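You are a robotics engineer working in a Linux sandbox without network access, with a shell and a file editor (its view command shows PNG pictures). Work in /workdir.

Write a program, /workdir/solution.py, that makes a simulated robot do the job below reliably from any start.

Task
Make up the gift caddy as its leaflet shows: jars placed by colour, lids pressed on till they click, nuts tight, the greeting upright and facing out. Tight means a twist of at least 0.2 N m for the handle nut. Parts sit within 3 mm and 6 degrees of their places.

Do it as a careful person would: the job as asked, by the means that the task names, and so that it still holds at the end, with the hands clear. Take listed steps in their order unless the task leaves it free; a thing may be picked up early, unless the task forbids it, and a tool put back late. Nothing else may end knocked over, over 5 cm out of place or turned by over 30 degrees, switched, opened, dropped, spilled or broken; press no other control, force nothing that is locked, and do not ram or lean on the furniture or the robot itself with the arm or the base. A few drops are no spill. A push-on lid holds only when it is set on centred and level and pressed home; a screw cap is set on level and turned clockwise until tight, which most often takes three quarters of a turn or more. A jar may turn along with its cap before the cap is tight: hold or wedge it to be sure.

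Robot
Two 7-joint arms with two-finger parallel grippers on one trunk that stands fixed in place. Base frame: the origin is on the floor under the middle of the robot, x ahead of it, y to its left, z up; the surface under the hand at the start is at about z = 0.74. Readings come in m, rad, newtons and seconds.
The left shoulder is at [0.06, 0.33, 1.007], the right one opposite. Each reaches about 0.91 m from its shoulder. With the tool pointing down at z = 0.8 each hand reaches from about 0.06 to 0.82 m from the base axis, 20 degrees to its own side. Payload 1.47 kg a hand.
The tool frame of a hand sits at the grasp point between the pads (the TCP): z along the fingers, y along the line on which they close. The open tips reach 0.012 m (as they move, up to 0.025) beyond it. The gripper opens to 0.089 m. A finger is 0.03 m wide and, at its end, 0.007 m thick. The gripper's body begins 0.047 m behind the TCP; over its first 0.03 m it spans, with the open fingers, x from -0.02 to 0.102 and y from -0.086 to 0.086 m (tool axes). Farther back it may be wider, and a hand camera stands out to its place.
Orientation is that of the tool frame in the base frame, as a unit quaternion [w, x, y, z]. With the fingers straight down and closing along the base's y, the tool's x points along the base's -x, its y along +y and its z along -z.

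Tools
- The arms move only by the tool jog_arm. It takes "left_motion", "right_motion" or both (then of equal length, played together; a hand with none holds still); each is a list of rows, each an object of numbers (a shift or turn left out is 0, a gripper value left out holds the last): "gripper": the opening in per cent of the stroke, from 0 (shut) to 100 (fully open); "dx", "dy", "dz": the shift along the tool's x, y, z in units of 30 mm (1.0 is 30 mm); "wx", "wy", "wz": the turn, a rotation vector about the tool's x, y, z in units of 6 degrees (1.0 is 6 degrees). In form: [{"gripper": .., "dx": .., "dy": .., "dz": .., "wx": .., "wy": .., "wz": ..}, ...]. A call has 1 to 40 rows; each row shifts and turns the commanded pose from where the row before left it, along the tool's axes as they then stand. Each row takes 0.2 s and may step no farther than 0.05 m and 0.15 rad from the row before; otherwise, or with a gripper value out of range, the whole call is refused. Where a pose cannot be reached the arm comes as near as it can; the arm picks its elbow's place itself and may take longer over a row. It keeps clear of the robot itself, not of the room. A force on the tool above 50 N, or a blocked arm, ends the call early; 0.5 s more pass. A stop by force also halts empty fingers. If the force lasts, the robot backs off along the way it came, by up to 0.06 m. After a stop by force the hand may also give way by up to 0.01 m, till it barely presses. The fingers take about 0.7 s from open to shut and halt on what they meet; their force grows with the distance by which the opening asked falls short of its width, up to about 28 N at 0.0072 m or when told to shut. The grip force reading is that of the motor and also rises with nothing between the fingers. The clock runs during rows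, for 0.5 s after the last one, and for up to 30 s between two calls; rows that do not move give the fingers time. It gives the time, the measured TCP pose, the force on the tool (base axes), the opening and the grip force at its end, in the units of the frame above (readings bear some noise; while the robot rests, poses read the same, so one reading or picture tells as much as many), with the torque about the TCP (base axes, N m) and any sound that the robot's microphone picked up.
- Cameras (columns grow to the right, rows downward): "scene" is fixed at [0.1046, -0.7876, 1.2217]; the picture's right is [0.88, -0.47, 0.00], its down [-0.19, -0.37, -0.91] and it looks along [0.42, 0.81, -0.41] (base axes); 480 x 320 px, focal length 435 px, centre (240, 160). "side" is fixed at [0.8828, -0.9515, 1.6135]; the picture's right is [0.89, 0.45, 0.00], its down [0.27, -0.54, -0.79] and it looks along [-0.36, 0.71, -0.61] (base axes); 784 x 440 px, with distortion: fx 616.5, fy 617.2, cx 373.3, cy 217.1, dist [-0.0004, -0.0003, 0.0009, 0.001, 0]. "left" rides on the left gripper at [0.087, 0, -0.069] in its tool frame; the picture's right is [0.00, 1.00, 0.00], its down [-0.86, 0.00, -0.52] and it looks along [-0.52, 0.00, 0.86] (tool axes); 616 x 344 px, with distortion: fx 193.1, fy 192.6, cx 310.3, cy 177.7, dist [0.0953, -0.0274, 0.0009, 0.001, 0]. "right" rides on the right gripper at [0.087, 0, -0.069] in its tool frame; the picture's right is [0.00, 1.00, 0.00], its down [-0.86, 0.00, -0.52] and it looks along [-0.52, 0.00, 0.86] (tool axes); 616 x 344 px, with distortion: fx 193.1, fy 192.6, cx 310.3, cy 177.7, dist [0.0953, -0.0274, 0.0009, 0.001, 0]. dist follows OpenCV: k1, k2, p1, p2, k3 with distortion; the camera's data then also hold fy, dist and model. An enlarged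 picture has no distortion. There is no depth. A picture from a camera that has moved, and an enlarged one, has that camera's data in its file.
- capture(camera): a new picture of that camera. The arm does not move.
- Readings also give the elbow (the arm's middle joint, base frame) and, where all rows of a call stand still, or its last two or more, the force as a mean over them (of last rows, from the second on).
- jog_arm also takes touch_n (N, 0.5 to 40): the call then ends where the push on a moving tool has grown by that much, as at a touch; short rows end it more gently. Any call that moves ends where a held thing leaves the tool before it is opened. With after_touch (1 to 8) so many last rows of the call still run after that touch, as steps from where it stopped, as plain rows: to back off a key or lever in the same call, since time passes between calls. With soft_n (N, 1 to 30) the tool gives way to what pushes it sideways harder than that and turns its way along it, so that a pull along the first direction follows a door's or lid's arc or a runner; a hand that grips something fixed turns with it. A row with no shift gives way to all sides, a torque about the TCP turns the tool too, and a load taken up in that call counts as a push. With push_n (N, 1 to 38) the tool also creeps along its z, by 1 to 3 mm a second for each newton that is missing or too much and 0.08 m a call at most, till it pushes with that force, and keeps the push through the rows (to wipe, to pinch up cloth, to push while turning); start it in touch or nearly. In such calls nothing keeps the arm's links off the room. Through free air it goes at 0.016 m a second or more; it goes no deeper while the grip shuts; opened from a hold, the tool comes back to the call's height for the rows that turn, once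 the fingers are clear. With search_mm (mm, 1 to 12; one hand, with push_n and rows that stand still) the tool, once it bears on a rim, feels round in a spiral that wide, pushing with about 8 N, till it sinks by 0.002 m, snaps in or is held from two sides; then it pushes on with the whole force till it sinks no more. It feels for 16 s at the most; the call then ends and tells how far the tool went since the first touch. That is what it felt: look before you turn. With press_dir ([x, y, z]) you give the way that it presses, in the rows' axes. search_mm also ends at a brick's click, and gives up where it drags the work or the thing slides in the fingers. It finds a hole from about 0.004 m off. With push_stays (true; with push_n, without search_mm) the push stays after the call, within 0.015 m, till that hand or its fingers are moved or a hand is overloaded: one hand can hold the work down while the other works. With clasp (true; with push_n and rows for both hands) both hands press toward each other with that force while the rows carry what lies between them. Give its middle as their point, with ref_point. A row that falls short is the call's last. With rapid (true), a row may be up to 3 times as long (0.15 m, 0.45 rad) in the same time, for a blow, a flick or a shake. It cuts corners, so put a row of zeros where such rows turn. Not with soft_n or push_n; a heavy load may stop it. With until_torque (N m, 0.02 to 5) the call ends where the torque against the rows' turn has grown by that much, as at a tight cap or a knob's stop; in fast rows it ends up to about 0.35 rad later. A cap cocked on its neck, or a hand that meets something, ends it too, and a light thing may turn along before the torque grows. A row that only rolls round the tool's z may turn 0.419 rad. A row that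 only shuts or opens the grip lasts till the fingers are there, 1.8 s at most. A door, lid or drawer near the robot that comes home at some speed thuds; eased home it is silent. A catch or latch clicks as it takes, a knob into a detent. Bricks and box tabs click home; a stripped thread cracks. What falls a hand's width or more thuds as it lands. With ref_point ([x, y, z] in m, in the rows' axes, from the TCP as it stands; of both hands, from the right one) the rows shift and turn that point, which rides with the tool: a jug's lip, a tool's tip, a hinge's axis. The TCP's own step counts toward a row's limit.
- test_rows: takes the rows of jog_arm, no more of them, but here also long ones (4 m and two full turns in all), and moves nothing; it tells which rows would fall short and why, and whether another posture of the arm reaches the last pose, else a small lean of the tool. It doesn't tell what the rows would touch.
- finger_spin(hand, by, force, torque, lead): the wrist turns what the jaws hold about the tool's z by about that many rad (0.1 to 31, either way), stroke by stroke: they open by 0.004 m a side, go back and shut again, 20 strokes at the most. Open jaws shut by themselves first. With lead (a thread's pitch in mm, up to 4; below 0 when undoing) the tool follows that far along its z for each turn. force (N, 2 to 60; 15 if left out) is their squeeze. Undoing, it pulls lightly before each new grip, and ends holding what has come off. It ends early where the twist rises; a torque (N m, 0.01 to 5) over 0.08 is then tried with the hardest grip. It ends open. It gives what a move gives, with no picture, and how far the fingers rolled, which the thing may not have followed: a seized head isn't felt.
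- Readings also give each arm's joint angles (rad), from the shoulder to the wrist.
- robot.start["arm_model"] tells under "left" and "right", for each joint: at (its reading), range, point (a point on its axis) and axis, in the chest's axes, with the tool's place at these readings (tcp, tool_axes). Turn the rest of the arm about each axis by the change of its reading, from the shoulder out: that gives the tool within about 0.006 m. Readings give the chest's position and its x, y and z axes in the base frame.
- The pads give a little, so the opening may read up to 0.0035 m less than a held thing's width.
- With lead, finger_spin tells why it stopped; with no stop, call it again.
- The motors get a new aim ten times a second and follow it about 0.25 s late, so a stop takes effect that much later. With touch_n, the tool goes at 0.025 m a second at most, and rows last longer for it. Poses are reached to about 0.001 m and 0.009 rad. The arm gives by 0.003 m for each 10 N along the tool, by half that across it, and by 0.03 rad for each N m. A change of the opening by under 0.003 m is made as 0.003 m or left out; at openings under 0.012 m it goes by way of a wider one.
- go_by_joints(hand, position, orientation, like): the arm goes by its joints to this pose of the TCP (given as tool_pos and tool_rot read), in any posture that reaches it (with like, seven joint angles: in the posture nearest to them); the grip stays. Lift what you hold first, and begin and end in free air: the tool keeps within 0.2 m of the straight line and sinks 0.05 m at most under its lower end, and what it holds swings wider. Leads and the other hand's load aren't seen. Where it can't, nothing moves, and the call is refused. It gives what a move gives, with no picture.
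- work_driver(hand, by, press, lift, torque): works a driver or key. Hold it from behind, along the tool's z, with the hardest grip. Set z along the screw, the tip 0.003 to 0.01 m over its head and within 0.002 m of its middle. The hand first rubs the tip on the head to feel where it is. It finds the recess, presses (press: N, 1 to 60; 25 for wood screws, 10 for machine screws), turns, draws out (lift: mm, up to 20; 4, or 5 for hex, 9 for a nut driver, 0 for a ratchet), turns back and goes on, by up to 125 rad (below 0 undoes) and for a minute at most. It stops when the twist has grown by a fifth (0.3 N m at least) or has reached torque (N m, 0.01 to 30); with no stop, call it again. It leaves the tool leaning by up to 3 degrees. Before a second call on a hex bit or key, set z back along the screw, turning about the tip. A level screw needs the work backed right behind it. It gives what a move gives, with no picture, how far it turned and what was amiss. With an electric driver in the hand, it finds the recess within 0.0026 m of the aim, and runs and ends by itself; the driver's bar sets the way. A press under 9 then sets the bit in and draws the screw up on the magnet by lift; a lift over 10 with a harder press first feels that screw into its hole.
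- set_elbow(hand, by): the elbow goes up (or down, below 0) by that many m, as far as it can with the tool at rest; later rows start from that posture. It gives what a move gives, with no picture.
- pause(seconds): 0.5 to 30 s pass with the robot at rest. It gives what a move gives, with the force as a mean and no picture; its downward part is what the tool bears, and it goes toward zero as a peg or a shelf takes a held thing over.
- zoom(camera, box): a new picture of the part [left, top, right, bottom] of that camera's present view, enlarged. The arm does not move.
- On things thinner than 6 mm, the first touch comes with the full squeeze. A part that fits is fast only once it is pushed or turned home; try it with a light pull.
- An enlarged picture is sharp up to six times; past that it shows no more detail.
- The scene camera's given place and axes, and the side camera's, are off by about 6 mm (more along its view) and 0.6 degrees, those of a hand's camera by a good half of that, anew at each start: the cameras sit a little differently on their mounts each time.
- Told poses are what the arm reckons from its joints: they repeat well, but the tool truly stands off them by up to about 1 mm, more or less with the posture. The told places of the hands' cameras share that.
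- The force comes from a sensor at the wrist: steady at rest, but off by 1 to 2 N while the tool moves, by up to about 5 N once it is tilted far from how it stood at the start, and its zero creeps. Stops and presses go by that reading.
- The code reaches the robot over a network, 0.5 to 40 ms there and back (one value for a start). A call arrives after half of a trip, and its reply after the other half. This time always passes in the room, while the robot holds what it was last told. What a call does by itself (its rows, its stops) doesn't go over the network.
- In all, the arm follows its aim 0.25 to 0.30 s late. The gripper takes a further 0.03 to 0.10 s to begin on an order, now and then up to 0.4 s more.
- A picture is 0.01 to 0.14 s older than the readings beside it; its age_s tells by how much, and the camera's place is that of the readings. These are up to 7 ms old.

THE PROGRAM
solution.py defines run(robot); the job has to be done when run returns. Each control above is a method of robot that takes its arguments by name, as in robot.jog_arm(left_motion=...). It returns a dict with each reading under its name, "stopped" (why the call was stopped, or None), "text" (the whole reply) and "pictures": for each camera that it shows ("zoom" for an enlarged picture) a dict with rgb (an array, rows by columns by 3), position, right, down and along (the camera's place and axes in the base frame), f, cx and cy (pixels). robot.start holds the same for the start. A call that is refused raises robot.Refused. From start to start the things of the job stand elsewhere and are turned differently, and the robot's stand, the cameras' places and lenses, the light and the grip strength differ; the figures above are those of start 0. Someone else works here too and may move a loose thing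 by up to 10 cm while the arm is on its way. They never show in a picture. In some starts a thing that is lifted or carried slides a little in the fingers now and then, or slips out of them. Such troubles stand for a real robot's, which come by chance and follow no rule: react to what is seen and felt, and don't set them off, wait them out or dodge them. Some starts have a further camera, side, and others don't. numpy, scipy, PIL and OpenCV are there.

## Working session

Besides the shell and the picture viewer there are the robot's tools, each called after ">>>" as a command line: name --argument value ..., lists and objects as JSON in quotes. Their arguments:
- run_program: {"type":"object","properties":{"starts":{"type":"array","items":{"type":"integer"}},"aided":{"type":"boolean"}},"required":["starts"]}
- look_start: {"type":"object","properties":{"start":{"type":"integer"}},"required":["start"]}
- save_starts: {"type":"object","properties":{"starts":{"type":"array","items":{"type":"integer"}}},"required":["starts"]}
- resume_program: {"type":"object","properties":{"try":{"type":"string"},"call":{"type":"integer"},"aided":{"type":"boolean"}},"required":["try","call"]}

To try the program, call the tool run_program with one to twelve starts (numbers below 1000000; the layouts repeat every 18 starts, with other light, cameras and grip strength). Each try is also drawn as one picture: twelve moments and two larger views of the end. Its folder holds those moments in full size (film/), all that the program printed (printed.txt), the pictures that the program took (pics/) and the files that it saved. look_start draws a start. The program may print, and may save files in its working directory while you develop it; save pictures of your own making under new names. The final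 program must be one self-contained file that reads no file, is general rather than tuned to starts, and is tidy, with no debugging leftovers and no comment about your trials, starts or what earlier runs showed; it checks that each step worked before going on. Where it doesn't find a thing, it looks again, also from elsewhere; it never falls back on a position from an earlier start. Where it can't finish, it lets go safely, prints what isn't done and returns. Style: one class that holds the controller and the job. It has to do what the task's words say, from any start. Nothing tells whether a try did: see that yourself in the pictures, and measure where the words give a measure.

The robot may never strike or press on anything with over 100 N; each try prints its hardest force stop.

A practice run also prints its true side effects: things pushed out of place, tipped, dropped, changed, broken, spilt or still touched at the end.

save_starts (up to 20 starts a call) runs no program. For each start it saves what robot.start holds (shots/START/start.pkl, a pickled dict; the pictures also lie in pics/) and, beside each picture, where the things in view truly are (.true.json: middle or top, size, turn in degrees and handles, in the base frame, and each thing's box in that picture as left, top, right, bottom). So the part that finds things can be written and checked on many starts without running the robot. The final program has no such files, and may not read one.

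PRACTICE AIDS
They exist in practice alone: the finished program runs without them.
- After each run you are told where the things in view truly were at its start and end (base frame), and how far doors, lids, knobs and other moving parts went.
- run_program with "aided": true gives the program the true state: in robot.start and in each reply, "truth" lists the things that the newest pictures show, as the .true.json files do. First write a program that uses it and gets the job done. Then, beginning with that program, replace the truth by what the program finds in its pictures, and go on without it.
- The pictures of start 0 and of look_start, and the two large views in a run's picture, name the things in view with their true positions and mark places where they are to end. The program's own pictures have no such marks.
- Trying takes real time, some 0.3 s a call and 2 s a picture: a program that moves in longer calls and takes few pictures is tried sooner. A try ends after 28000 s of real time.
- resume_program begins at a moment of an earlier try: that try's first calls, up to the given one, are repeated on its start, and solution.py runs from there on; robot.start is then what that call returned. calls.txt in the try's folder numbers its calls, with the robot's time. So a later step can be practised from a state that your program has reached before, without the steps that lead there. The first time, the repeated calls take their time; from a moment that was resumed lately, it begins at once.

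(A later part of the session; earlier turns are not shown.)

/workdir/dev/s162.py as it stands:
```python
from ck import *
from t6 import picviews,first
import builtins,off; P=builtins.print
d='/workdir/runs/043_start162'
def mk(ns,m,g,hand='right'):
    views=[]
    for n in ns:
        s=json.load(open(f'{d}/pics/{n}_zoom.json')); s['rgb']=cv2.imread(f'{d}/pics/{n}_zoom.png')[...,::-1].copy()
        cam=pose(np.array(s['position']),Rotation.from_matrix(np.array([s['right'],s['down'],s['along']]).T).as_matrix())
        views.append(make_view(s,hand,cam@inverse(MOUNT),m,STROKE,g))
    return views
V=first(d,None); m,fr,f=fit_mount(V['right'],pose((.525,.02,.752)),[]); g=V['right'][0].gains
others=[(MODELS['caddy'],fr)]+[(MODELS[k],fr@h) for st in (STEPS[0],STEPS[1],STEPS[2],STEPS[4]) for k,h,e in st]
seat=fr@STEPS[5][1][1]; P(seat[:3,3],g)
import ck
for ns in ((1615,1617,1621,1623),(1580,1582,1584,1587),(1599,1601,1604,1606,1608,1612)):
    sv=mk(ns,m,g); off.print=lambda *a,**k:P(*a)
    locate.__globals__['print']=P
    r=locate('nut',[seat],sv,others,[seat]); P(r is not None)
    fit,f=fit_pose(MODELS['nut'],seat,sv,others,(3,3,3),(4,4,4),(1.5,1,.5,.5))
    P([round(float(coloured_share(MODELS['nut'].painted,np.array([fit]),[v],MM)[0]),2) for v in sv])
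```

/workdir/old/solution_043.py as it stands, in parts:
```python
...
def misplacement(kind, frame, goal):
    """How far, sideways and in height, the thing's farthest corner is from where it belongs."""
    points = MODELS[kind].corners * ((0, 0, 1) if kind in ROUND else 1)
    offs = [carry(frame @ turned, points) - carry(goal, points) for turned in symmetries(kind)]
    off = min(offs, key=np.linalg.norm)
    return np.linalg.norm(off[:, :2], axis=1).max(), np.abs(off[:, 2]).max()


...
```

View /workdir/dev/ends043.png

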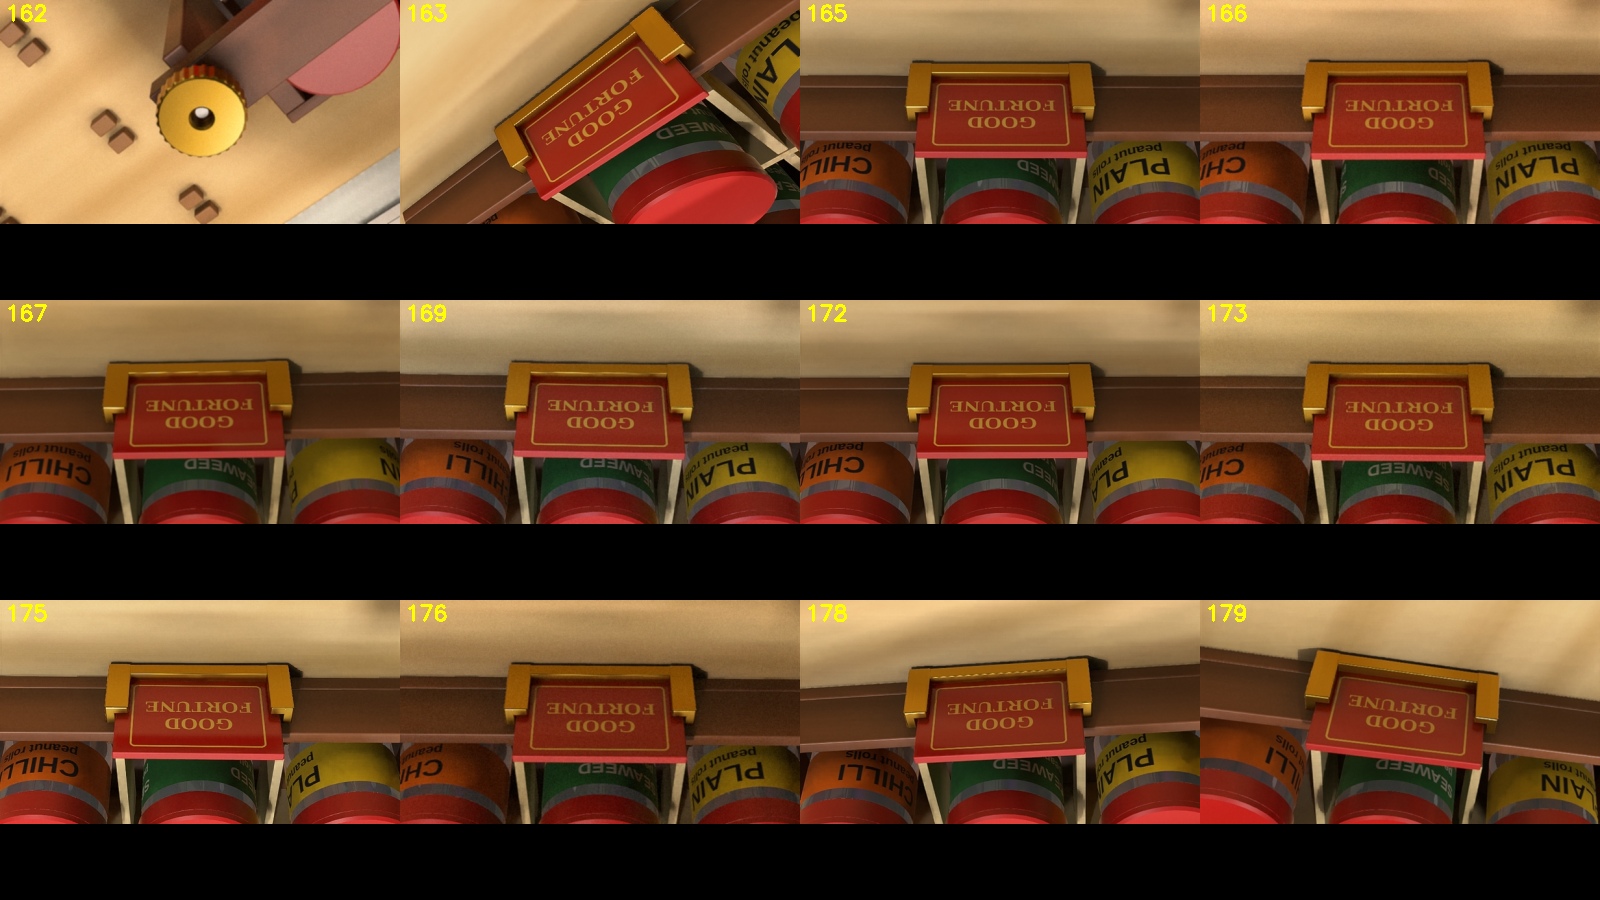

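```bash
cd /workdir && cat src/p8*.py
```

```text
    # ------------------------------------------------------------ the steps

    def rise(self, hand):
        """Leave the work gently, and go up above everything."""
        frame, bodies = self.aim[hand], self.bodies(hand)
        if lowest(bodies, frame) < SAFE_Z - 0.005:
            rungs = self.ladder(hand, frame, SAFE_Z - lowest(bodies, frame)) if self.held[hand] \
                else self.way_out(hand, frame, bodies[0][0])
            rungs = rungs or [frame, lifted(frame, 0.05)]
            self.move(hand, *self.through(hand, rungs[1:3], 0.007), *rungs[3:])

    def let_go(self, hand, width):
        self.held[hand] = None
        self.set_grip(hand, max(width + NARROW, 0.0125, self.opening(hand)))

    def grip(self, hand, thing, grasp):
        """Shut the fingers, and check that they have the thing between them."""
        self.set_grip(hand, 0)
        print("GRIP", hand, thing.name, round(self.opening(hand) * 1000, 1), show(self.tool(hand), self.aim[hand]))  # DEV
        if not max(grasp.width - 0.005, MM) < self.opening(hand) < grasp.width + 0.003:
            self.set_grip(hand, grasp.width + NARROW)
            raise RuntimeError(f"the fingers missed the {thing.kind}")
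        self.held[hand], thing.grasp, thing.in_hand = thing, grasp, inverse(grasp.frame)
        thing.slides = thing.troubles = 0

    def come_down(self, hand, thing, rungs):
        """Come down to a resting thing in two stages, with a look before each. rungs() gives the way up from it."""
        self.travel(hand, rungs()[-1], rungs()[::3])
        for level in (carry(thing.frame, thing.model.hull)[:, 2].max() + 0.03, 0):
            if not self.confirm(thing, [self.picture_of(hand, thing, 0.015)]):
                thing.studied = False
                raise RuntimeError(f"the {thing.kind} is not where it was")
            way = [rung for rung in rungs()[::-1]
                   if lowest(self.bodies(hand), rung) >= level and rung[2, 3] < self.aim[hand][2, 3] + MM]
            if way:
                self.creep(hand, *way)

    def fetch(self, thing, pick):
        """Take hold of the thing as planned."""
        hand, grasp = pick.hand, pick.grasp

        def rungs():
            way = self.way_out(hand, thing.frame @ pick.turned @ grasp.frame, hand_at(self.opening(hand)))
            if way is None:
                raise RuntimeError(f"the {thing.kind} is out of reach")
            return way

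        self.set_grip(hand, grasp.width + pick.slack)
        self.come_down(hand, thing, rungs)
        self.grip(hand, thing, grasp)
        thing.frame = thing.frame @ pick.turned

    def stand_by(self, hand, put):
        """Have the other hand watch the place where a thing is to be put."""
        if put.place is None:
            self.make_way(hand)
        else:
            tool = self.goal(put.place) @ put.turned @ put.grasp.frame
            self.park(OTHER[hand], tool[:3, 3], tool[:3, 1])

    def hand_over(self, giver, thing, meeting):
        """Pass the thing to the other hand in the air."""
        taker, grasp, second = OTHER[giver], thing.grasp, meeting.second

        def target():
            return self.tool(giver) @ thing.in_hand @ meeting.turned @ second.frame

        self.set_grip(taker, second.width + WIDE)
        self.travel(giver, meeting.frame @ grasp.frame)
        self.travel(taker, target() @ pose((0, 0, -APPROACH)), [target()])
        points = carry(self.tool(giver) @ thing.in_hand, thing.model.hull)
        self.measure_load(giver, [self.picture(hand, points, 0.025) for hand in (giver, taker)])
        if stride(self.aim[taker], target() @ pose((0, 0, -APPROACH)), 0.008) > 4 \
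                or gap(hand_at(self.opening(taker)), target(), [(hand_at(self.opening(giver)), self.tool(giver))]) < 0.004:
            self.park(taker)
            return
        try:
            self.creep(taker, target() @ pose((0, 0, -APPROACH)), target(), step=0.005)
            self.held[giver] = None
            self.grip(taker, thing, second)
        except RuntimeError:
            self.held[giver] = thing if thing.frame is not None else None
            self.move(taker, self.aim[taker] @ pose((0, 0, -APPROACH)), step=0.01)
            self.park(taker)
            raise
        self.let_go(giver, grasp.width)
        self.move(giver, self.aim[giver] @ pose((0, 0, -APPROACH)), step=0.01, settle=0)
        self.park(giver)

    def lower(self, hand, goal, entry):
        """Slide the load down to the goal, slowly where it enters and where it lands. Returns whether it went in."""
        marks = [(entry - 0.003, 0.0015), (0.005, 0.004)] if entry > 0.012 else []
        rows = [self.aim[hand]]
        for height, step in marks + [(-0.005, 0.0015)]:
            rows += straight(rows[-1], lifted(goal, height), step)
        self.jog(hand, rows[1:], touch_n=4)
        print("LOWER", (self.state["stopped"] or "")[:18], show(self.tool(hand), goal), self.state[hand + "_wrist_force"])  # DEV
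        return self.tool(hand)[2, 3] - goal[2, 3] < min(0.009, entry - 0.0012)

    def insert(self, hand, thing, put):
        """Carry the held thing to its place or a rest, and set it in. Returns False if that has to be planned anew."""
        place, hover = put.place, put.place.entry + 0.012

        def target():
            return self.goal(place) @ put.turned @ inverse(thing.in_hand)

        def rungs(goal, height):
            way = self.ladder(hand, lifted(goal, hover), height)
            if way is None:
                raise RuntimeError(f"the place for the {thing.kind} is out of reach")
            return way

        self.stand_by(hand, put)
        points = np.vstack([carry(frame, body.hull) for body, frame in self.bodies(hand, lifted(target(), hover))])
        self.travel(hand, rungs(target(), skyline(self.obstacles())(points))[-1], [target()])
        while self.sight(hand, thing, place):
            goal = pose(self.goal(place)[:3, :2] @ SEARCH[thing.bumps % len(SEARCH)] * MM) @ target()
            height = (self.aim[hand] - goal)[2, 3] - hover
            if height > 0.035:
                self.creep(hand, *rungs(goal, height)[::-1])
                continue
            shift = self.arrive(hand, lifted(goal, place.entry + 0.005))
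            if self.lower(hand, shift @ goal, place.entry):
                return True
            self.move(hand, lifted(self.aim[hand], (goal - self.aim[hand])[2, 3] + hover), step=0.004)
            thing.bumps += 1
            if thing.bumps % len(SEARCH) == 0:
                raise RuntimeError(f"the {thing.kind} does not go in")
        return False

    def deliver(self, hand, thing, put):
        """Set the held thing into its place or onto a rest, fasten it there, let go and look how it sits."""
        place, final = put.place, put.place in self.open_places()
        thing.frame, self.focus = self.tool(hand) @ thing.in_hand, self.goal(place)[:3, 3]
        in_place = final and self.seated(thing, place, 0.002) \
            and (thing.kind == "nut" or thing.kind == "lid" and thing.tries % 3 < 2)
        if not in_place and not self.insert(hand, thing, put):
            return
        thing.tries += final
        frame = self.goal(place) if final else place.anchor.frame @ place.lies
        offset = carry(self.tool(hand) @ thing.in_hand, thing.model.middle) - carry(frame, thing.model.middle)
        thing.frame, thing.studied = pose(offset * (1, 1, 0)) @ frame, not final and place.lies is place.home
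        self.let_go(hand, thing.grasp.width)
        if final and thing.kind in FASTENED:
            (self.press if thing.kind == "lid" else self.tighten)(hand, thing)
        thing.fastened = final
        self.rise(hand)
        if final and thing.kind != "plaque":
            self.look_back(hand, thing)

    def look_back(self, hand, thing):
        """Measure a thing that the hand has just left in the caddy."""
        views = [self.picture_of(hand, self.caddy), self.picture_of(hand, thing)]
        self.track_caddy(views[:1])
        views.append(self.watch(hand, carry(thing.frame, thing.model.hull), self.caddy))
        thing.studied = self.confirm(thing, views, height=2, tilt=0.01 if thing.kind in ROUND else 1)

    def count_in(self, thing, place):
        """Take a thing that sits well in its place as done. Jars and lids are measured once more when all are in."""
        print("DONE", thing.name, (np.array(misplacement(thing.kind, thing.frame, self.goal(place))) * 1000).round(1), show(thing.frame, self.goal(place)))  # DEV
        print(f"In place: {thing.kind}, within {max(misplacement(thing.kind, thing.frame, self.goal(place))) / MM:.1f} mm")
        thing.home, thing.studied, place.thing = inverse(self.caddy.frame) @ thing.frame, False, thing
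        self.margin = 2 * MM
        if thing.kind in JARS:
            self.steps[3][self.steps[2].index(place)].anchor = thing

    def inspect(self, places):
        """Measure from several sides the jars or lids in these places. A lid also tells where its jar stands."""
        middle = carry(self.caddy.frame, (0, 0, 0.05))
        views = self.look_round(self.free_hand(middle), middle, 0.11, 0.27, (0.05, 0.35, 0.65, 0.95), 10)
        self.track_caddy(views)
        for place in places:
            thing = place.thing
            thing.studied = self.confirm(thing, views)
            if not thing.studied:
                place.thing = thing.home = None
                self.lose(thing)
            elif thing.kind == "lid":
                place.anchor.home = thing.home @ inverse(place.home)
        self.place_caddy(self.caddy.frame)

    def centre(self, lid, cell):
        """Bring a jar with its lid on to the middle of its cell. Returns whether it had to be moved."""
        def shift():
            return pose((self.goal(cell) - lid.frame)[:3, 3] * (1, 1, 0))

        self.plans = {}
        pick = np.linalg.norm(shift()[:3, 3]) > (1.1 + 0.3 * lid.tries) * MM and self.any_pick(lid)
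        print("CENTRE", (shift()[:3, 3] * 1000).round(1), bool(pick))  # DEV
        if pick:
            lid.tries, lid.studied, way = lid.tries + 1, False, shift()
            self.make_way(pick.hand)
            self.fetch(lid, pick)
            self.held[pick.hand] = None
            self.arrive(pick.hand, way @ self.tool(pick.hand))
            lid.frame = shift() @ lid.frame
            lid.home = inverse(self.caddy.frame) @ lid.frame
            self.let_go(pick.hand, lid.grasp.width)
            self.rise(pick.hand)
        return bool(pick)

    def draw_in(self):
        """Slide the caddy nearer by one of its posts, if it stands too far off. Returns whether it did."""
        self.plans, goal = {}, self.nearer_pose()
        pick = goal is not None and self.any_pick(self.caddy)
        if pick:
            print("DRAW", show(goal, self.caddy.frame))  # DEV
            self.make_way(pick.hand)
            self.fetch(self.caddy, pick)
            self.held[pick.hand] = None
            self.move(pick.hand, goal @ pick.grasp.frame, step=0.002)
            self.place_caddy(goal)
            self.let_go(pick.hand, pick.grasp.width)
            self.rise(pick.hand)
            self.find_caddy()
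        return bool(pick)

    def press(self, hand, lid):
        """Press on a lid with the shut finger tips, harder step by step, till it clicks.

        Under the load the arm yields away from its shoulder, so each step steers against that.
        """
        top = pose(carry(lid.frame, (0, 0, 0.014 + tip_reach(0)))) @ spin(2, heading(self.aim[hand]) + 180) @ DOWN
        self.move(hand, lifted(self.aim[hand], 0.016), lifted(top, 0.008), step=0.007, settle=0)
        self.set_grip(hand, 0)
        idle, aim, clicked = np.array(self.state[hand + "_wrist_force"]), top, False
        force = np.zeros(3)
        while not clicked and force[2] < 38 and aim[2, 3] > top[2, 3] - 0.04:
            drift = ((self.tool(hand) - top)[:3, 3] - 0.0002 * force) * (1, 1, 0)
            aim = pose(0.001 * self.inward(hand, top[:3, 3]) - 0.7 * drift - 0.004 * UP) @ aim
            stopped = self.jog(hand, self.through(hand, [aim], 0.003) + [aim])
            force, clicked = self.state[hand + "_wrist_force"] - idle, "snap" in self.state.get("heard", "")
            if stopped:
                break
        print("PRESS", stopped, show(aim, top), show(self.tool(hand), top), force.round(1), self.state.get("heard"))  # DEV
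        self.move(hand, top, lifted(top, 0.008), step=0.004, settle=0)
        if not clicked:
            raise RuntimeError("the lid did not click")

    def tighten(self, hand, nut):
        """Screw down the nut that the hand has just let go of, stroke by stroke, till it is tight."""
        height = (self.tool(hand) @ nut.in_hand - nut.frame)[2, 3]
        x, y, _ = self.inward(hand, nut.frame[:3, 3])
        seat = pose(nut.frame[:3, 3] + UP * (0.005 + tip_reach(nut.grasp.width))) @ spin(2, np.degrees(np.arctan2(y, x))) @ DOWN
        fed = lifted(seat, -0.0012)
        for _ in range(22):
            self.move(hand, pose((seat - self.aim[hand])[:3, 3]) @ self.aim[hand], seat, seat @ spin(2, -80), settle=2)
            idle = self.state[hand + "_moment"][2]
            self.set_grip(hand, 0)
            if self.opening(hand) < nut.grasp.width - 0.004:
                break
            stopped = self.jog(hand, self.through(hand, [seat, fed, fed @ spin(2, 80)]), until_torque=0.12)
            print("SPIN", round(height * 1000, 1), (stopped or "")[11:50], np.round(self.state[hand + "_wrist_force"]).astype(int), end=" ")  # DEV
            twist = self.wrench(hand, idle) if stopped else 0
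            self.set_grip(hand, nut.grasp.width + NARROW)
            if abs((self.tool(hand) - self.aim[hand])[2, 3]) > 1.5 * MM:
                self.lose_aim(hand)
            if twist > 0.23:
                if height < 0.003:
                    print(f"The nut is tight at {twist:.2f} N m")
                    return
                break
            height -= 160 / 360 * LEAD
        raise RuntimeError("the nut did not come tight")

    def wrench(self, hand, idle):
        """Turn a nut on in small steps while it resists. Returns the greatest twist that it took.

        The fingers bear down on it more and more, which keeps the light caddy from turning along.
        """
        aim, depth, twist = self.aim[hand], 0.0, 0.0
        push = 0.12 * self.inward(hand, aim[:3, 3]) - UP
        for step in range(14):
            if twist > 0.27 or (twist < 0.07 and step > 6):
                break
            aim, depth = aim @ spin(2, 4), min(depth + 0.0012 * (twist > 0.07), 0.0036)
            self.jog(hand, [pose(depth * push) @ aim] * 3)
            twist = max(twist, self.state[hand + "_moment"][2] - idle)
            print("  W", round(self.state[hand + "_moment"][2] - idle, 2), end=" ")  # DEV
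        return twist

    def open_places(self):
        """The places that are still empty in the leaflet's earliest unfinished step."""
        for step in self.steps:
            places = [place for place in step if place.thing is None]
            if places:
                return places
        return []

    def advance(self, places):
        """Do the next thing toward filling these places: carry on what is held, or check, or take, a thing for them."""
        for hand, thing in self.held.items():
            if thing:
                put = thing.put or (self.replan(hand, thing, places) if thing.troubles < 2 else self.put_aside(hand, thing))
                thing.put = None
                print("LEG", self.state["clock"], hand, "handover" if put.place is None else "place" if put.place in places else "rest")  # DEV
                return self.hand_over(hand, thing, put) if put.place is None else self.deliver(hand, thing, put)
        for thing, place in product(self.loose(), places):
            if not thing.studied and (thing.kind == place.kind or thing in self.teetering(places)):
                self.focus = self.middle(thing)
                return self.study(thing)
            if thing.kind == place.kind and (thing.fastened or thing.kind not in FASTENED) \
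                    and self.seated(thing, place, (1.6 + 0.3 * thing.tries) * MM):
                return self.count_in(thing, place)
        cells, tops = self.steps[2:4]
        below = {"lid": [cell for cell, top in zip(cells, tops) if top.thing is None], "bar": tops}.get(places[0].kind, [])
        self.focus = self.middle(self.caddy)
        if not all(place.thing.studied for place in below):
            return self.inspect(below)
        if below is tops and sum(self.centre(top.thing, cell) for cell, top in zip(cells, tops)):
            return None
        if (places[0].kind == "nut" or self.margin < MM) and self.draw_in():
            return None
        chosen = self.choose(places)
        if chosen is None:
            self.margin /= 3
            raise RuntimeError(f"the {places[0].kind} cannot be taken")
        thing, pick = chosen
        print("PLAN", self.state["clock"], thing.name, pick.hand, round(lean(inverse(pick.grasp.frame))))  # DEV
        self.failures[thing.name, pick.hand, id(pick.grasp)] += 1
        self.focus = self.middle(thing)
        self.stand_by(pick.hand, pick.put)
        self.fetch(thing, pick)
        thing.fastened, thing.put = False, pick.put
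        return None

    def set_down(self, hand):
        """Lower the load just where it is till it touches something, and let go."""
        thing, frame = self.held[hand], self.aim[hand]
        self.jog(hand, self.through(hand, [lifted(frame, TABLE_TOP - lowest(self.bodies(hand), frame))], 0.005), touch_n=4)
        thing.frame = self.tool(hand) @ thing.in_hand
        self.lose(thing)
        self.let_go(hand, thing.grasp.width + 0.005)

    def recover(self):
        """After a setback, bring the hands up and find out how things stand."""
        self.in_doubt = True
        for hand, thing in self.held.items():
            if thing and thing.troubles > 3:
                self.set_down(hand)
            if not self.held[hand] and self.opening(hand) < 0.012:
                self.set_grip(hand, 0.0125)
            with suppress(RuntimeError):
                self.rise(hand)
        self.check_board()
        if not self.missing():
            self.review(self.focus)
        self.search()
        for thing in self.things:
            thing.studied = thing.studied and thing.home is None
        self.in_doubt = False

    def finish(self):
        """Put down what is still held, clear the hands away, and tell what isn't done."""
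        for hand in HANDS:
            with suppress(RuntimeError):
                for _ in range(3):
                    if thing := self.held[hand]:
                        self.deliver(hand, thing, self.put_aside(hand, thing))
            with suppress(RuntimeError):
                if self.held[hand]:
                    self.set_down(hand)
            with suppress(RuntimeError):
                self.rise(hand)
                self.park(hand)
        undone = Counter(place.kind for step in self.steps for place in step if place.thing is None)
        print("Not in place:", ", ".join(f"{count} x {kind}" for kind, count in undone.items()) if undone else "nothing")

    def work(self):
        """Do the steps in their order, and try again after a setback, for as long as there is hope."""
        surveyed, upset, setbacks = False, False, 0
        for _ in range(300):
            if not self.open_places() or setbacks > (20 if surveyed else 3) or self.sweeps > 4 or self.margin < 0.03 * MM:
                break
            try:
                if not surveyed:
                    self.survey(setbacks)
                    surveyed = True
                elif upset:
                    self.recover()
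                self.search()
                upset = False
                checkpoint(self)  # DEV
                self.advance(self.open_places())
            except (RuntimeError, ValueError) as trouble:
                print("Setback:", trouble)
                print(" @" + ">".join(f.name for f in traceback.extract_tb(trouble.__traceback__)))  # DEV
                setbacks, upset = setbacks + 1, surveyed
                for thing in filter(None, self.held.values()):
                    thing.troubles, thing.put = thing.troubles + 1, None
        self.finish()
```

```bash
cd /workdir && sed -n 25,60p src/p4_find.py; tail -45 runs/043_start162/printed.txt | cut -c1-160 | uniq -c; ls src; grep -n "def lose" -A14 src/*.py; grep -n "def seats" -A14 src/*.py
```

```text
def blinded(view, others):
    """The view without the pixels that the other things take up."""
    free = view.free.copy()
    for other, frame in others:
        for solid in other.shape:
            corners = carry(inverse(view.camera) @ frame, rim(solid, 2 * MM))
            if corners[:, 2].min() > 0.02:
                cv2.fillConvexPoly(free, cv2.convexHull(np.round(project(view, corners)).astype(np.int32)), 0)
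    return Record(**{**vars(view), "free": free})


def coloured_share(patches, frames, views, blur):
    """For each pose, the share of the patches' points that the views show in the patches' colours."""
    hits, seen = np.zeros((2, len(frames)))
    for view, (colour, rows) in product(views, patches):
        change = (inverse(view.camera) @ frames).astype(np.float32)
        points, normals = (rows[:, i:i + 3] @ change[:, :3, :3].transpose(0, 2, 1) for i in (0, 3))
        points += change[:, None, :3, 3]
        pixels = project(view, points)
        weight = np.clip(-(normals * unit(points)).sum(2) - 0.15, 0, 1) * shown(view, pixels, 1) * (points[..., 2] > 0.02)
        width = np.clip(round(blur * view.f / np.linalg.norm(change[:, :3, 3], axis=1).mean()), 1, 12)
        hits += (weight * sample(tint(view, colour, int(width)), pixels)).sum(1)
        seen += weight.sum(1)
    return hits / (seen + 0.02 * sum(len(rows) for _, rows in patches) + 1e-6)


def agreement(model, frames, views, blur=MM):
    """For each pose, how much more the views show the model's colours on it than beside it (up to 1)."""
    frames = np.asarray(frames)
    return coloured_share(model.painted, frames, views, blur) - 0.7 * coloured_share(model.beside, frames, views, blur)


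def presence(model, views, places):
    """For each place, how much of the model's colours the views show round it (up to 1)."""
      1 In place: short divider, within 0.8 mm
      1 In place: short divider, within 1.0 mm
      1 In place: long divider, within 1.1 mm
      1 In place: orange jar, within 0.6 mm
      1 In place: green jar, within 1.2 mm
      1 In place: yellow jar, within 1.5 mm
      1 In place: orange jar, within 1.1 mm
      1 In place: green jar, within 1.0 mm
      1 In place: yellow jar, within 1.1 mm
      1 In place: lid, within 0.8 mm
      1 In place: lid, within 1.4 mm
      1 In place: lid, within 1.2 mm
      1 In place: lid, within 0.6 mm
      1 In place: lid, within 1.2 mm
      1 In place: lid, within 0.6 mm
      1 In place: bar, within 0.8 mm
      1 The nut is tight at 0.30 N m
      1 In place: nut, within 1.2 mm
      1 The nut is tight at 0.35 N m
      1 Setback: the caddy is not where it was
     20 Setback: the nut is not where it was
      1 Not in place: 1 x nut, 1 x plaque
p1_geom.py
p2_parts.py
p3_fit.py
p4_find.py
p5_control.py
p6_look.py
p7_plan.py
p8_steps.py
p9_run.py
src/p5_control.py:104:    def lose(thing):
src/p5_control.py-105-        thing.last_seen, thing.frame, thing.studied, thing.fastened = thing.frame, None, False, False
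src/p5_control.py-106-
src/p5_control.py-107-    def place_caddy(self, frame):
src/p5_control.py-108-        self.caddy.frame = frame
src/p5_control.py-109-        for thing in self.things:
src/p5_control.py-110-            if thing.home is not None:
src/p5_control.py-111-                thing.frame = frame @ thing.home
src/p5_control.py-112-
src/p5_control.py-113-    # ------------------------------------------------------------ moving
src/p5_control.py-114-
src/p5_control.py-115-    def jog(self, hand, frames, **options):
src/p5_control.py-116-        """Lead the tool through the poses, one row each. Returns why it stopped, or None."""
src/p5_control.py-117-        for first in range(0, len(frames), 40):
src/p5_control.py-118-            way, rows = [self.aim[hand], *frames[first:first + 40]], []
--
src/p5_control.py:133:    def lose_aim(self, hand):
src/p5_control.py-134-        self.aim[hand], self.aim_exact[hand] = self.tool(hand), False
src/p5_control.py-135-
src/p5_control.py-136-    def through(self, hand, waypoints, step=0.025):
src/p5_control.py-137-        """The poses of the rows that lead straight from one waypoint to the next."""
src/p5_control.py-138-        return [frame for a, b in zip([self.aim[hand], *waypoints], waypoints) for frame in straight(a, b, step)]
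src/p5_control.py-139-
src/p5_control.py-140-    def move(self, hand, *waypoints, step=0.025, settle=3):
src/p5_control.py-141-        """Go through free air from waypoint to waypoint, and let the arm come to rest."""
src/p5_control.py-142-        for way in (waypoints, waypoints[-1:]):
src/p5_control.py-143-            stopped = self.jog(hand, self.through(hand, way, step) + [way[-1]] * settle)
src/p5_control.py-144-            if stopped:
src/p5_control.py-145-                raise RuntimeError(stopped)
src/p5_control.py-146-            miss = np.linalg.norm((self.tool(hand) - way[-1])[:3, 3])
src/p5_control.py-147-            if miss < 0.005:
src/p7_plan.py:7:    def seats(self, thing):
src/p7_plan.py-8-        """The poses at which the thing may sit over a jar's neck or a stud."""
src/p7_plan.py-9-        return [self.goal(place) for place in self.open_places() if place.kind == thing.kind in ("lid", "bar", "nut")]
src/p7_plan.py-10-
src/p7_plan.py-11-    @remembered
src/p7_plan.py-12-    def stance(self, hand, thing, grasp, frame, slack):
src/p7_plan.py-13-        """The best way for the hand to have this grasp on the thing while it rests at this pose, or None."""
src/p7_plan.py-14-        chain, obstacles = self.chains[hand], self.obstacles(thing)
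src/p7_plan.py-15-        fingers = hand_at(max(grasp.width + slack, 0.0125))
src/p7_plan.py-16-        offers = []
src/p7_plan.py-17-        for turned in symmetries(thing.kind):
src/p7_plan.py-18-            tool = frame @ turned @ grasp.frame
src/p7_plan.py-19-            if tool[2, 2] > -0.5:
src/p7_plan.py-20-                continue
src/p7_plan.py-21-            wrist, reach = carry(tool, (0, 0, -0.247)), stretch(chain, tool)
```

```bash
cd /workdir && sed -n 1,209p src/p6_look.py
```

```text
    # ------------------------------------------------------------ looking

    def picture(self, hand, points=None, border=0.012):
        """A picture from the hand's camera, enlarged round the points (base frame) if some are given."""
        lens = self.robot.start["pictures"][hand]
        size = np.array(lens["rgb"].shape[1::-1], float)
        middle, half = size / 2, size / 2
        if points is not None:
            local = carry(inverse(self.tool(hand) @ self.mount[hand]), points)
            flat = np.clip(local[:, :2] / np.maximum(local[:, 2:], 0.02), -1.5, 1.5)
            square = (flat ** 2).sum(1, keepdims=True)
            bent = flat * (1 + lens["dist"][0] * square + lens["dist"][1] * square ** 2)
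            pixels = bent * lens["f"] + (lens["cx"], lens["cy"])
            low, high = np.clip([pixels.min(0), pixels.max(0)], 0, size)
            wanted = (high - low) / 2 + border * lens["f"] / max(np.median(local[:, 2]), 0.05)
            half = size / 2 * np.clip((wanted / half).max(), 1 / 6, 1)
            middle = np.clip((low + high) / 2, half, size - half)
        region = [int(round(v)) for v in (*(middle - half), *(middle + half))]
        shot = self.robot.zoom(camera=hand, box=region)["pictures"]["zoom"]
        if hand not in self.gains:
            self.gains[hand] = white_balance(shot["rgb"])
        axes = Rotation.from_matrix(np.array([shot["right"], shot["down"], shot["along"]]).T).as_matrix()
        tool = pose(self.tool(hand)[:3, 3], axes @ MOUNT[:3, :3].T)
        return make_view(shot, hand, tool, self.mount[hand], self.opening(hand), self.gains[hand])

    def picture_of(self, hand, thing, border=0.012):
        return self.picture(hand, carry(thing.frame, thing.model.hull), border)

    def viewpoints(self, hand, target, distance, pitch):
        """Poses from which the hand's camera faces the target, by their wrist's roll.

        The camera looks straight down at a pitch of 30 degrees, and the tool does at 0.
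        """
        inward, found = self.inward(hand, target), []
        for yaw in range(0, 360, 20):
            facing = spin(2, yaw) @ spin(1, pitch) @ DOWN
            sight = (facing @ MOUNT)[:3, :3] @ unit(np.array([0, -0.1, 1]))
            for slant, farther in ((0, 1), (0.2, 1), (0.4, 1), (0.6, 1.1), (0.9, 1.2), (1.3, 1.35)):
                eye = target - farther * distance * unit(sight - slant * inward)
                frame = pose(eye - facing[:3, :3] @ MOUNT[:3, 3], facing)
                frame = lifted(frame, max(SAFE_Z + 0.035 - frame[2, 3], 0))
                right, down, along = carry(inverse(frame @ MOUNT), target)
                if abs(right) > along or not -0.6 < down / along < 0.25 or stretch(self.chains[hand], frame) > 0.63 \
                        or SIDE[hand] * (frame - self.board.frame)[1, 3] < -0.17:
                    continue
                angles = self.posture(hand, frame)
                if angles is not None and abs(angles[6]) < 2.3 and gap(hand_at(STROKE), frame, self.obstacles()) >= 0.03:
                    found.append((angles[6], frame))
                    break
        return [frame for _, frame in sorted(found, key=lambda entry: entry[0])]

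    def free_hand(self, point):
        """The hand that is to look at the point: the nearer one, unless it holds something."""
        return min(HANDS, key=lambda hand: (bool(self.held[hand]), np.linalg.norm(self.chains[hand].points[0] - point)))

    def look_from(self, hand, frames, target, radius):
        """Pictures of what lies within the radius of the target, from those of these poses that the hand gets to."""
        views = []
        self.make_way(hand)
        if self.opening(hand) < STROKE - 0.01:
            self.set_grip(hand, STROKE)
        for frame in frames:
            if self.route(hand, frame):
                self.travel(hand, frame)
                views.append(self.picture(hand, target + rim(cylinder(radius / MM, (-15, 15)), 0)))
        return views

    def look_round(self, hand, target, radius, distance, shares, pitch=0):
        """Pictures of what lies within the radius of the target, from viewpoints at these shares of the wrist's roll."""
        frames = self.viewpoints(hand, target, distance, pitch)
        chosen = sorted({round(share * (len(frames) - 1)) for share in shares if frames},
                        reverse=bool(self.joints(hand)[6] > 0))
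        return self.look_from(hand, [frames[i] for i in chosen], target, radius)

    def look_at_face(self, thing, side):
        """A picture, if one can be had, of the side of a plate that its x points to (1) or away from (-1)."""
        target = self.middle(thing)
        offers = [(side * unit((frame @ MOUNT)[:3, 3] - target) @ thing.frame[:3, 0], hand, frame)
                  for hand in HANDS if not self.held[hand] for frame in self.viewpoints(hand, target, 0.3, -20)]
        return [view for facing, hand, frame in sorted(offers, key=lambda offer: offer[0])[-1:] if facing > 0.4
                for view in self.look_from(hand, [frame], target, thing.model.half.max())]

    def overview(self, hand, y, x=0.47):
        """A wide picture from high above the table."""
        facing = spin(2, 180) @ spin(1, 31) @ DOWN
        self.make_way(hand)
        self.travel(hand, pose(np.array([x, y, 1.17]) - facing[:3, :3] @ MOUNT[:3, 3], facing))
        return self.picture(hand)

    def calibrate(self, hand, views):
        """Learn how the hand's camera truly sits, from views of the caddy. Returns all the views, corrected."""
        middle = carry(self.caddy.frame, (0, 0, 0.045))
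        views = views + self.look_round(hand, middle, 0.12, 0.29, (0.0, 0.5, 1.0), pitch=0)
        views = views + self.look_round(hand, middle, 0.12, 0.29, (0.25, 0.75), pitch=30)
        for _ in range(2):
            self.mount[hand], frame, found = fit_mount(views, self.caddy.frame, self.obstacles(self.caddy))
            for view in views:
                view.camera = view.tool @ self.mount[hand]
            front, back = (coloured_share(MODELS["holder"].painted, np.array([frame @ spin(2, yaw)]), views, MM)[0]
                           for yaw in (0, 180))
            self.place_caddy(frame if front >= back else frame @ spin(2, 180))
            if front >= back:
                break
        print("CAL", hand, found, front, back)  # DEV
        if found < 0.62 or len(views) < 3:
            raise RuntimeError("the caddy did not show clearly")
        return views

    def survey(self, attempt):
        """Find the board, caddy, leaflet and parts, and calibrate both cameras. Each attempt looks from elsewhere."""
        wide = {hand: [self.overview(hand, y + 0.04 * attempt, 0.47 + 0.02 * attempt)]
                for hand, y in (("right", -0.1), ("left", 0.3))}
        views = wide["right"] + wide["left"]
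        offers = candidates("board", views, np.array([0.55, 0.05]), 0.3, None)
        if not offers or offers[0][1] < 0.6:
            raise RuntimeError("the board was not found")
        self.board.frame = self.room = offers[0][0]
        self.leaflet.frame = find_leaflet(views, self.board.frame)
        offers = candidates("caddy", views, self.board.frame[:3, 3], 0.35, self.board.frame)
        if not offers or offers[0][1] < 0.3:
            raise RuntimeError("the caddy was not found")
        self.caddy.frame, _ = fit_pose(self.caddy.model, offers[0][0], views, [],
                                       (10, 10, 0.01), (0.01, 0.01, 4), (8, 6, 4, 4, 3, 2, 1))
        views = [view for hand in HANDS for view in self.calibrate(hand, wide[hand])]
        self.board.frame, _ = fit_pose(self.board.model, self.board.frame, views, self.obstacles(),
                                       (10, 10, 0.01), (0.01, 0.01, 2), (10, 8, 6, 4, 2, 1))
        self.room, self.leaflet.frame = self.board.frame, find_leaflet(views, self.board.frame)
        self.racks = [Record(name=f"rack {x}", model=model(rack_shape(spacing)), frame=self.board.frame @ at(x, y, 0))
                      for spacing, x, y in RACKS]
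        self.take_stock(wide["right"] + wide["left"])

    def take_stock(self, views=()):
        """Look all over the table for the missing parts, where they stand or lie flat; from more sides while some are left."""
        views = list(views)
        for pitch, shares in ((30, (0.5,)), (10, (0.2, 0.8))):
            for hand, y in (("right", -0.27), ("right", -0.03), ("left", 0.2), ("left", 0.42)):
                if self.missing() and not self.held[hand]:
                    views += self.look_round(hand, carry(self.board.frame, (0.02, y, 0.015)), 0.2, 0.36, shares, pitch)
            wanted = Counter(thing.kind for thing in self.missing())
            found = find_plates(views, wanted, self.racks, self.obstacles())
            others = self.obstacles() + [(MODELS[kind], frame) for kind, frame in found]
            found += find_parts(views, wanted, carry(self.board.frame, (0, 0.08, 0)), 0.52, others, self.board.frame)
            for kind, frame in found:
                thing = next(thing for thing in self.missing() if thing.kind == kind)
                thing.frame = frame
                thing.studied = thing.last_seen is None and kind != "plaque" and lean(frame) < 5 \
                    and abs(beyond(self.board.frame, frame[:3, 3]).max()) > 0.025

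    def review(self, spot):
        """Look round the spot from many sides: check what is believed to lie there, and search for what is missing."""
        spot = np.r_[spot[:2], BOARD_TOP + 0.025]
        hand = self.free_hand(spot)
        views = self.look_round(hand, spot, 0.15, 0.27, np.linspace(0, 1, 5))
        views += self.look_round(hand, spot, 0.15, 0.3, (0.5,), 28)
        if np.linalg.norm(self.middle(self.caddy) - spot) < 0.2 and not self.track(self.caddy, views):
            self.find_caddy()
        doubted = [thing for thing in self.loose()
                   if np.linalg.norm(self.middle(thing) - spot) < 0.14 and not self.confirm(thing, views)]
        sought = self.missing() + doubted
        for thing in doubted:
            self.lose(thing)
        for thing in sought:
            others = self.obstacles() + self.supports()
            seats = [seat for seat in self.seats(thing) if np.linalg.norm((seat[:3, 3] - spot)[:2]) < 0.14]
            frames = guesses(thing.kind, views, spot, 0.16, others, self.board.frame) + [thing.last_seen] * (thing in doubted)
            thing.frame = locate(thing.kind, frames + seats, views, others, seats)
            print("FOUND", thing.name, thing.frame is not None and ((self.middle(thing) * 1000).round(), round(lean(thing.frame))))  # DEV

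    def search(self):
        """Find what is missing: where it was last seen, then all over the table."""
        for thing in self.missing():
            if thing.frame is None and thing.last_seen is not None:
                self.review(carry(thing.last_seen, thing.model.middle))
        if self.missing():
            self.sweeps += 1
            self.take_stock()
        for y, x in product((0.0, 0.2, -0.2, 0.4, -0.36, 0.58), (-0.1, 0.1)):
            if self.missing():
                self.review(carry(self.board.frame, (x, y, 0)))
        if self.missing():
            raise RuntimeError(f"the {self.missing()[0].kind} is missing")

    def check_board(self):
        """See whether the board has been moved. If so, all that stands on it has gone along and is measured anew."""
        board, hand = self.board, self.free_hand(self.focus)
        views = [self.overview(hand, self.room[1, 3] + SIDE[hand] * y) for y in (0.2, -0.05)]
        _, unmoved = fit_pose(board.model, board.frame, views, [], (3, 3, 0.01), (0.01, 0.01, 0.5), (3, 2, 1, 0.5))
        frame, found = find_moved(board.model, board.frame, [], views)
        print("BOARD", round(unmoved, 2), round(found, 2), show(frame, board.frame))  # DEV
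        if found > max(unmoved + 0.1, 0.55):
            for thing in self.loose():
                thing.studied = False
            carried = [thing for thing in self.loose() if beyond(board.frame, self.middle(thing)).max() < 0]
            for thing in (self.caddy, *self.racks, *carried):
                thing.frame = frame @ inverse(board.frame) @ thing.frame
            board.frame = frame
            self.place_caddy(self.caddy.frame)
            self.find_caddy()

    def find_caddy(self):
        """Find the caddy after it has been moved."""
        middle = self.middle(self.caddy)
        views = self.look_round(self.free_hand(middle), middle, 0.22, 0.33, (0.1, 0.5, 0.9))
        contents = [(thing.model, thing.home) for thing in self.things if thing.home is not None]
        frame, found = find_moved(self.caddy.model, self.caddy.frame, contents, views)
        if not found > 0.66:
            raise RuntimeError("the caddy was not found")
        self.place_caddy(frame)
```

```bash
cd /workdir && python3 - <<'E'
import cv2,numpy as np
d='runs/043_start162/pics/'
ims=[cv2.resize(cv2.imread(d+f'{n}_zoom.png'),(462,258),interpolation=cv2.INTER_AREA) for n in (1615,1617,1621,1623)]
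cv2.imwrite('dev/nut162.png',np.vstack([np.hstack(ims[:2]),np.hstack(ims[2:])]))
E
grep -n "def tint" -A32 src/p3_fit.py src/p4_find.py src/p2_parts.py | cut -d- -f3- | head -60
```

```text
src/p4_find.py:16:def tint(view, colour, blur=1):
    """A mask of the pixels that have the colour, blurred by so many pixels."""
    if (colour, blur) not in view.maps:
        balanced = cv2.GaussianBlur(view.rgb.astype(np.float32), (0, 0), 0.8) * view.gains / 255
        hue, saturation, value = cv2.split(cv2.cvtColor(balanced, cv2.COLOR_RGB2HSV))
        mask = np.any([((hue - first) % 360 < last - first) & (saturation >= least) & (saturation <= most)
                       for first, last, least, most in COLOURS[colour]], 0) & (value > 0.06)
        view.maps[colour, blur] = cv2.GaussianBlur(mask.astype(np.float32), (0, 0), blur)
    return view.maps[colour, blur]


def blinded(view, others):
    """The view without the pixels that the other things take up."""
    free = view.free.copy()
    for other, frame in others:
        for solid in other.shape:
            corners = carry(inverse(view.camera) @ frame, rim(solid, 2 * MM))
            if corners[:, 2].min() > 0.02:
                cv2.fillConvexPoly(free, cv2.convexHull(np.round(project(view, corners)).astype(np.int32)), 0)
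    return Record(**{**vars(view), "free": free})


def coloured_share(patches, frames, views, blur):
    """For each pose, the share of the patches' points that the views show in the patches' colours."""
    hits, seen = np.zeros((2, len(frames)))
    for view, (colour, rows) in product(views, patches):
        change = (inverse(view.camera) @ frames).astype(np.float32)
        points, normals = (rows[:, i:i + 3] @ change[:, :3, :3].transpose(0, 2, 1) for i in (0, 3))
        points += change[:, None, :3, 3]
        pixels = project(view, points)
        weight = np.clip(-(normals * unit(points)).sum(2) - 0.15, 0, 1) * shown(view, pixels, 1) * (points[..., 2] > 0.02)
        width = np.clip(round(blur * view.f / np.linalg.norm(change[:, :3, 3], axis=1).mean()), 1, 12)
        hits += (weight * sample(tint(view, colour, int(width)), pixels)).sum(1)
```

View /workdir/dev/nut162.png

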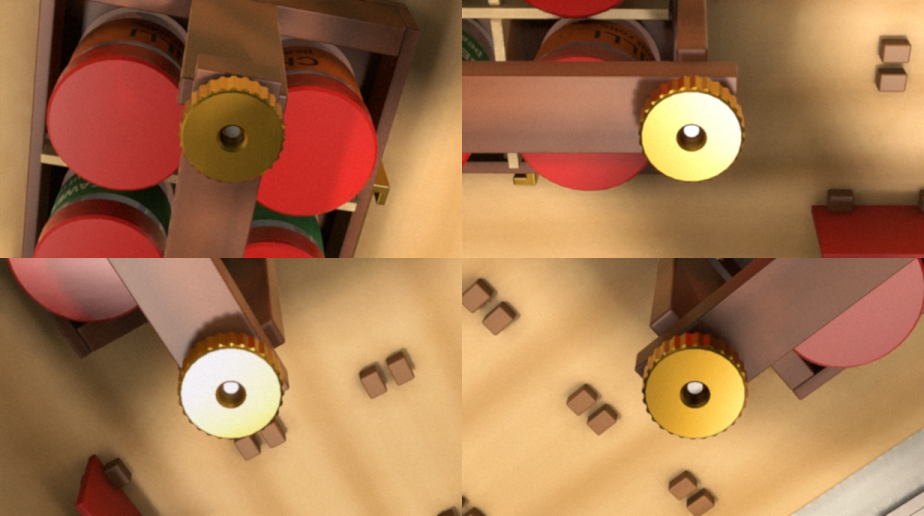

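```bash
cd /workdir && python3 - <<'E'
p='src/p4_find.py'; s=open(p).read()
old='''        if found > 0.6 and coloured > 0.5 \\
                and any('''
new='''        plain = coloured > (0.25 if kind == "nut" else 0.5)  # Glare can wash out a nut's polished top.
        if found > 0.6 and plain \\
                and any('''
assert s.count(old)==1
s=s.replace(old,new)
old2='''        if found > 0.6 and plain \\
                and any(np.all(np.array(misplacement(kind, frame, seat)) < (0.004, 0.009)) for seat in seats):'''
new2='''        if found > 0.6 and plain and any(np.all(np.array(misplacement(kind, frame, seat)) < (0.004, 0.009)) for seat in seats):'''
assert s.count(old2)==1
s=s.replace(old2,new2)
open(p,'w').write(s)
E
awk '{ if (length($0)>m) m=length($0) } END {print m}' old/solution_043.py; sed -n 450,460p src/p4_find.py | awk '{print length($0)}' | xargs; head -20 dev/ck.py; head -30 dev/off.py; grep -n "until_torque" runs/043_start162/calls.txt | cut -c1-60 | sed -n '1p;$p'; grep -n "until_torque" runs/043_start162/calls.txt | cut -d: -f1 | xargs; sed -n 1,3p runs/043_start162/calls.txt | cut -c1-200
```

```text
128
113 85 125 76 117 103 127 39 88 186 101
# loadck(run,start,call) -> a FakeJob at that checkpoint (kinematic fake robot)
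from fake import *
import __main__
for _n in ('Record',): setattr(__main__,_n,globals()[_n])
class U(pickle.Unpickler):
    def find_class(s,m,n):
        if n=='Record': return Record
        return super().find_class(m,n)
def loadck(run,s,call):
    d=f'/workdir/runs/{run}_start{s}'
    ck=U(open(f'{d}/ck_{call}.pkl','rb')).load(); start=ck.pop('start'); ck.pop('calls')
    L=pickle.load(open(d+'/log.pkl','rb')); now=[o for n,c,k,o in L if n<=call and 'left_tool_rot' in o][-1]
    r=Fake(start); r.st={**now,'stopped':None}; j=FakeJob(r); vars(j).update(ck); j.state=r.st; j.out=''
    for t in j.things: t.model=MODELS[t.kind]
    for t in (j.caddy,j.board,j.leaflet): t.model=MODELS[t.name]
    for step,told in zip(j.steps,STEPS):
        for pl,(k,h,e) in zip(step,told): pl.home,pl.entry=h,e*MM
    if j.room is None: j.room=j.board.frame
    j.caddy.kind='caddy'; j.caddy.home=None
    r.attach(j); r.aim=dict(j.aim); return j
import glob,pickle,sys,json,time
sys.path.insert(0,'/workdir/dev')
import truth as _t
for _f in sorted(glob.glob('/workdir/src/p[1-4]*.py')): exec(compile(open(_f).read(),_f,'exec'))
import os; _t2='/tmp/job%d.py'%os.getpid(); open(_t2,'w').write(''.join(open(_f).read() for _f in sorted(glob.glob('/workdir/src/p[5-9]*.py'))))
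exec(compile(open(_t2).read(),_t2,'exec'))
def show(a,b): return str(np.r_[(a[:3, 3] - b[:3, 3]) * 1e3, np.degrees(turn_vector(a @ inverse(b)))].round(1).tolist()).replace(',', '')
def rundir(s): return [d for d in sorted(glob.glob(f'/workdir/runs/*_start{s}')) if d.split('/')[-1][:3] in('009','010','011')][-1]
def views(s,tags=None,hand=None,mounts=None):
    out=[]; D=pickle.load(open(rundir(s)+'/views.pkl','rb')); G={d['hand']:white_balance(d['rgb']) for d in D if d['tag']=='wide'}
    for d in D:
        if (tags and d['tag'] not in tags) or (hand and d['hand']!=hand): continue
        v=make_view(d,d['hand'],d['tool'],mounts[d['hand']] if mounts else MOUNT,d['opening'],G[d['hand']]); v.tag=d['tag']; v.hand=d['hand']; out.append(v)
    return out
truth=_t.load
def draw(v,items,k=1,img=None):
    im=cv2.resize((v.rgb if img is None else img)[...,::-1].copy(),None,fx=k,fy=k,interpolation=cv2.INTER_CUBIC)
    for it in items:
        m,fr=it[:2]; col=it[2] if len(it)>2 else (255,255,0)
        p,_=visible_edges(m,fr,v,[])
        for q in (project(v,carry(inverse(v.camera)@fr,p))+.5)*k-.5: im[min(int(round(q[1])),im.shape[0]-1),min(int(round(q[0])),im.shape[1]-1)]=col
    return im
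def sheet(ims,cols,name='a'):
    h=max(i.shape[0] for i in ims); w=max(i.shape[1] for i in ims); out=[]
    for i in ims:
        c=np.zeros((h,w,3),np.uint8); c[:i.shape[0],:i.shape[1]]=i if i.ndim==3 else i[...,None]; out.append(c)
    while len(out)%cols: out.append(out[0]*0)
    cv2.imwrite(f'/workdir/dev/{name}.png',np.vstack([np.hstack(out[i:i+cols]) for i in range(0,len(out),cols)]))
def label(im,t): cv2.putText(im,str(t),(4,14),0,.5,(255,255,0),1); return im


1 3.6 s jog_arm
2 4.6 s go_by_joints
3 7.8 s jog_arm
```

```bash
cd /workdir/dev && ls ../runs/043_start162/pics/*.png | xargs -n1 basename | sed 's/_.*//' | sort -n | awk '$1>740 && $1<1060' | xargs && python3 - <<'E'
import cv2,numpy as np,glob,re
d='/workdir/runs/043_start162/pics/'
ns=sorted(int(re.findall(r'(\d+)_zoom',f)[0]) for f in glob.glob(d+'*_zoom.png'))
ns=[n for n in ns if 740<n<1010][:48]
T=[]
for n in ns:
    im=cv2.resize(cv2.imread(d+f'{n:03d}_zoom.png'),(200,112),interpolation=cv2.INTER_AREA); cv2.putText(im,str(n),(3,14),0,.5,(255,255,0),1); T.append(im)
while len(T)%8: T.append(T[0]*0)
cv2.imwrite('seq162.png',np.vstack([np.hstack(T[i:i+8]) for i in range(0,len(T),8)]))
E
```

```text
770 771 772 773 778 780 785 786 794 796 798 801 805 807 811 812 813 814 890 891 894 897 904 906 908 911 913 916 921 923 925 928 931 934 941 943 945 948 950 953 958 960 962 965 968 971 977 979 981 985 987 990 995 997 1000 1002 1006 1009 1014 1016 1019 1021 1023 1027 1030 1033 1036 1038 1042 1045 1050 1052 1055 1057 1059
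```

```bash
cd /workdir/dev && time python3 s162.py 2>&1 | cut -c1-150
```

```text
[ 0.52492339 -0.08947622  0.88835623] [0.92243195 0.98181814 1.1197916 ]
  LOC nut 0.68 0.46 0.0 680 [525.6 -88.3 895.6] 3 False
  LOC nut 0.49 0.44 4.8 930 [525.4 -88.5 899.5] 177 False
True
[0.9, 0.02, 0.02, 0.81]
  LOC nut 0.66 0.45 0.0 678 [525.8 -88.4 895.9] 4 False
  LOC nut 0.49 0.44 5.0 930 [525.5 -88.6 899.8] 177 False
True
[0.9, 0.02, 0.02, 0.79]
  LOC nut 0.77 0.86 0.0 957 [525.9 -88.9 896.3] 2 False
  LOC nut 0.57 0.78 4.6 1327 [525.6 -88.9 900.3] 178 False
True
[0.81, 0.82, 0.8, 0.79, 0.77, 0.93]
real	0m5.491s
user	0m8.332s
sys	0m0.342s
```

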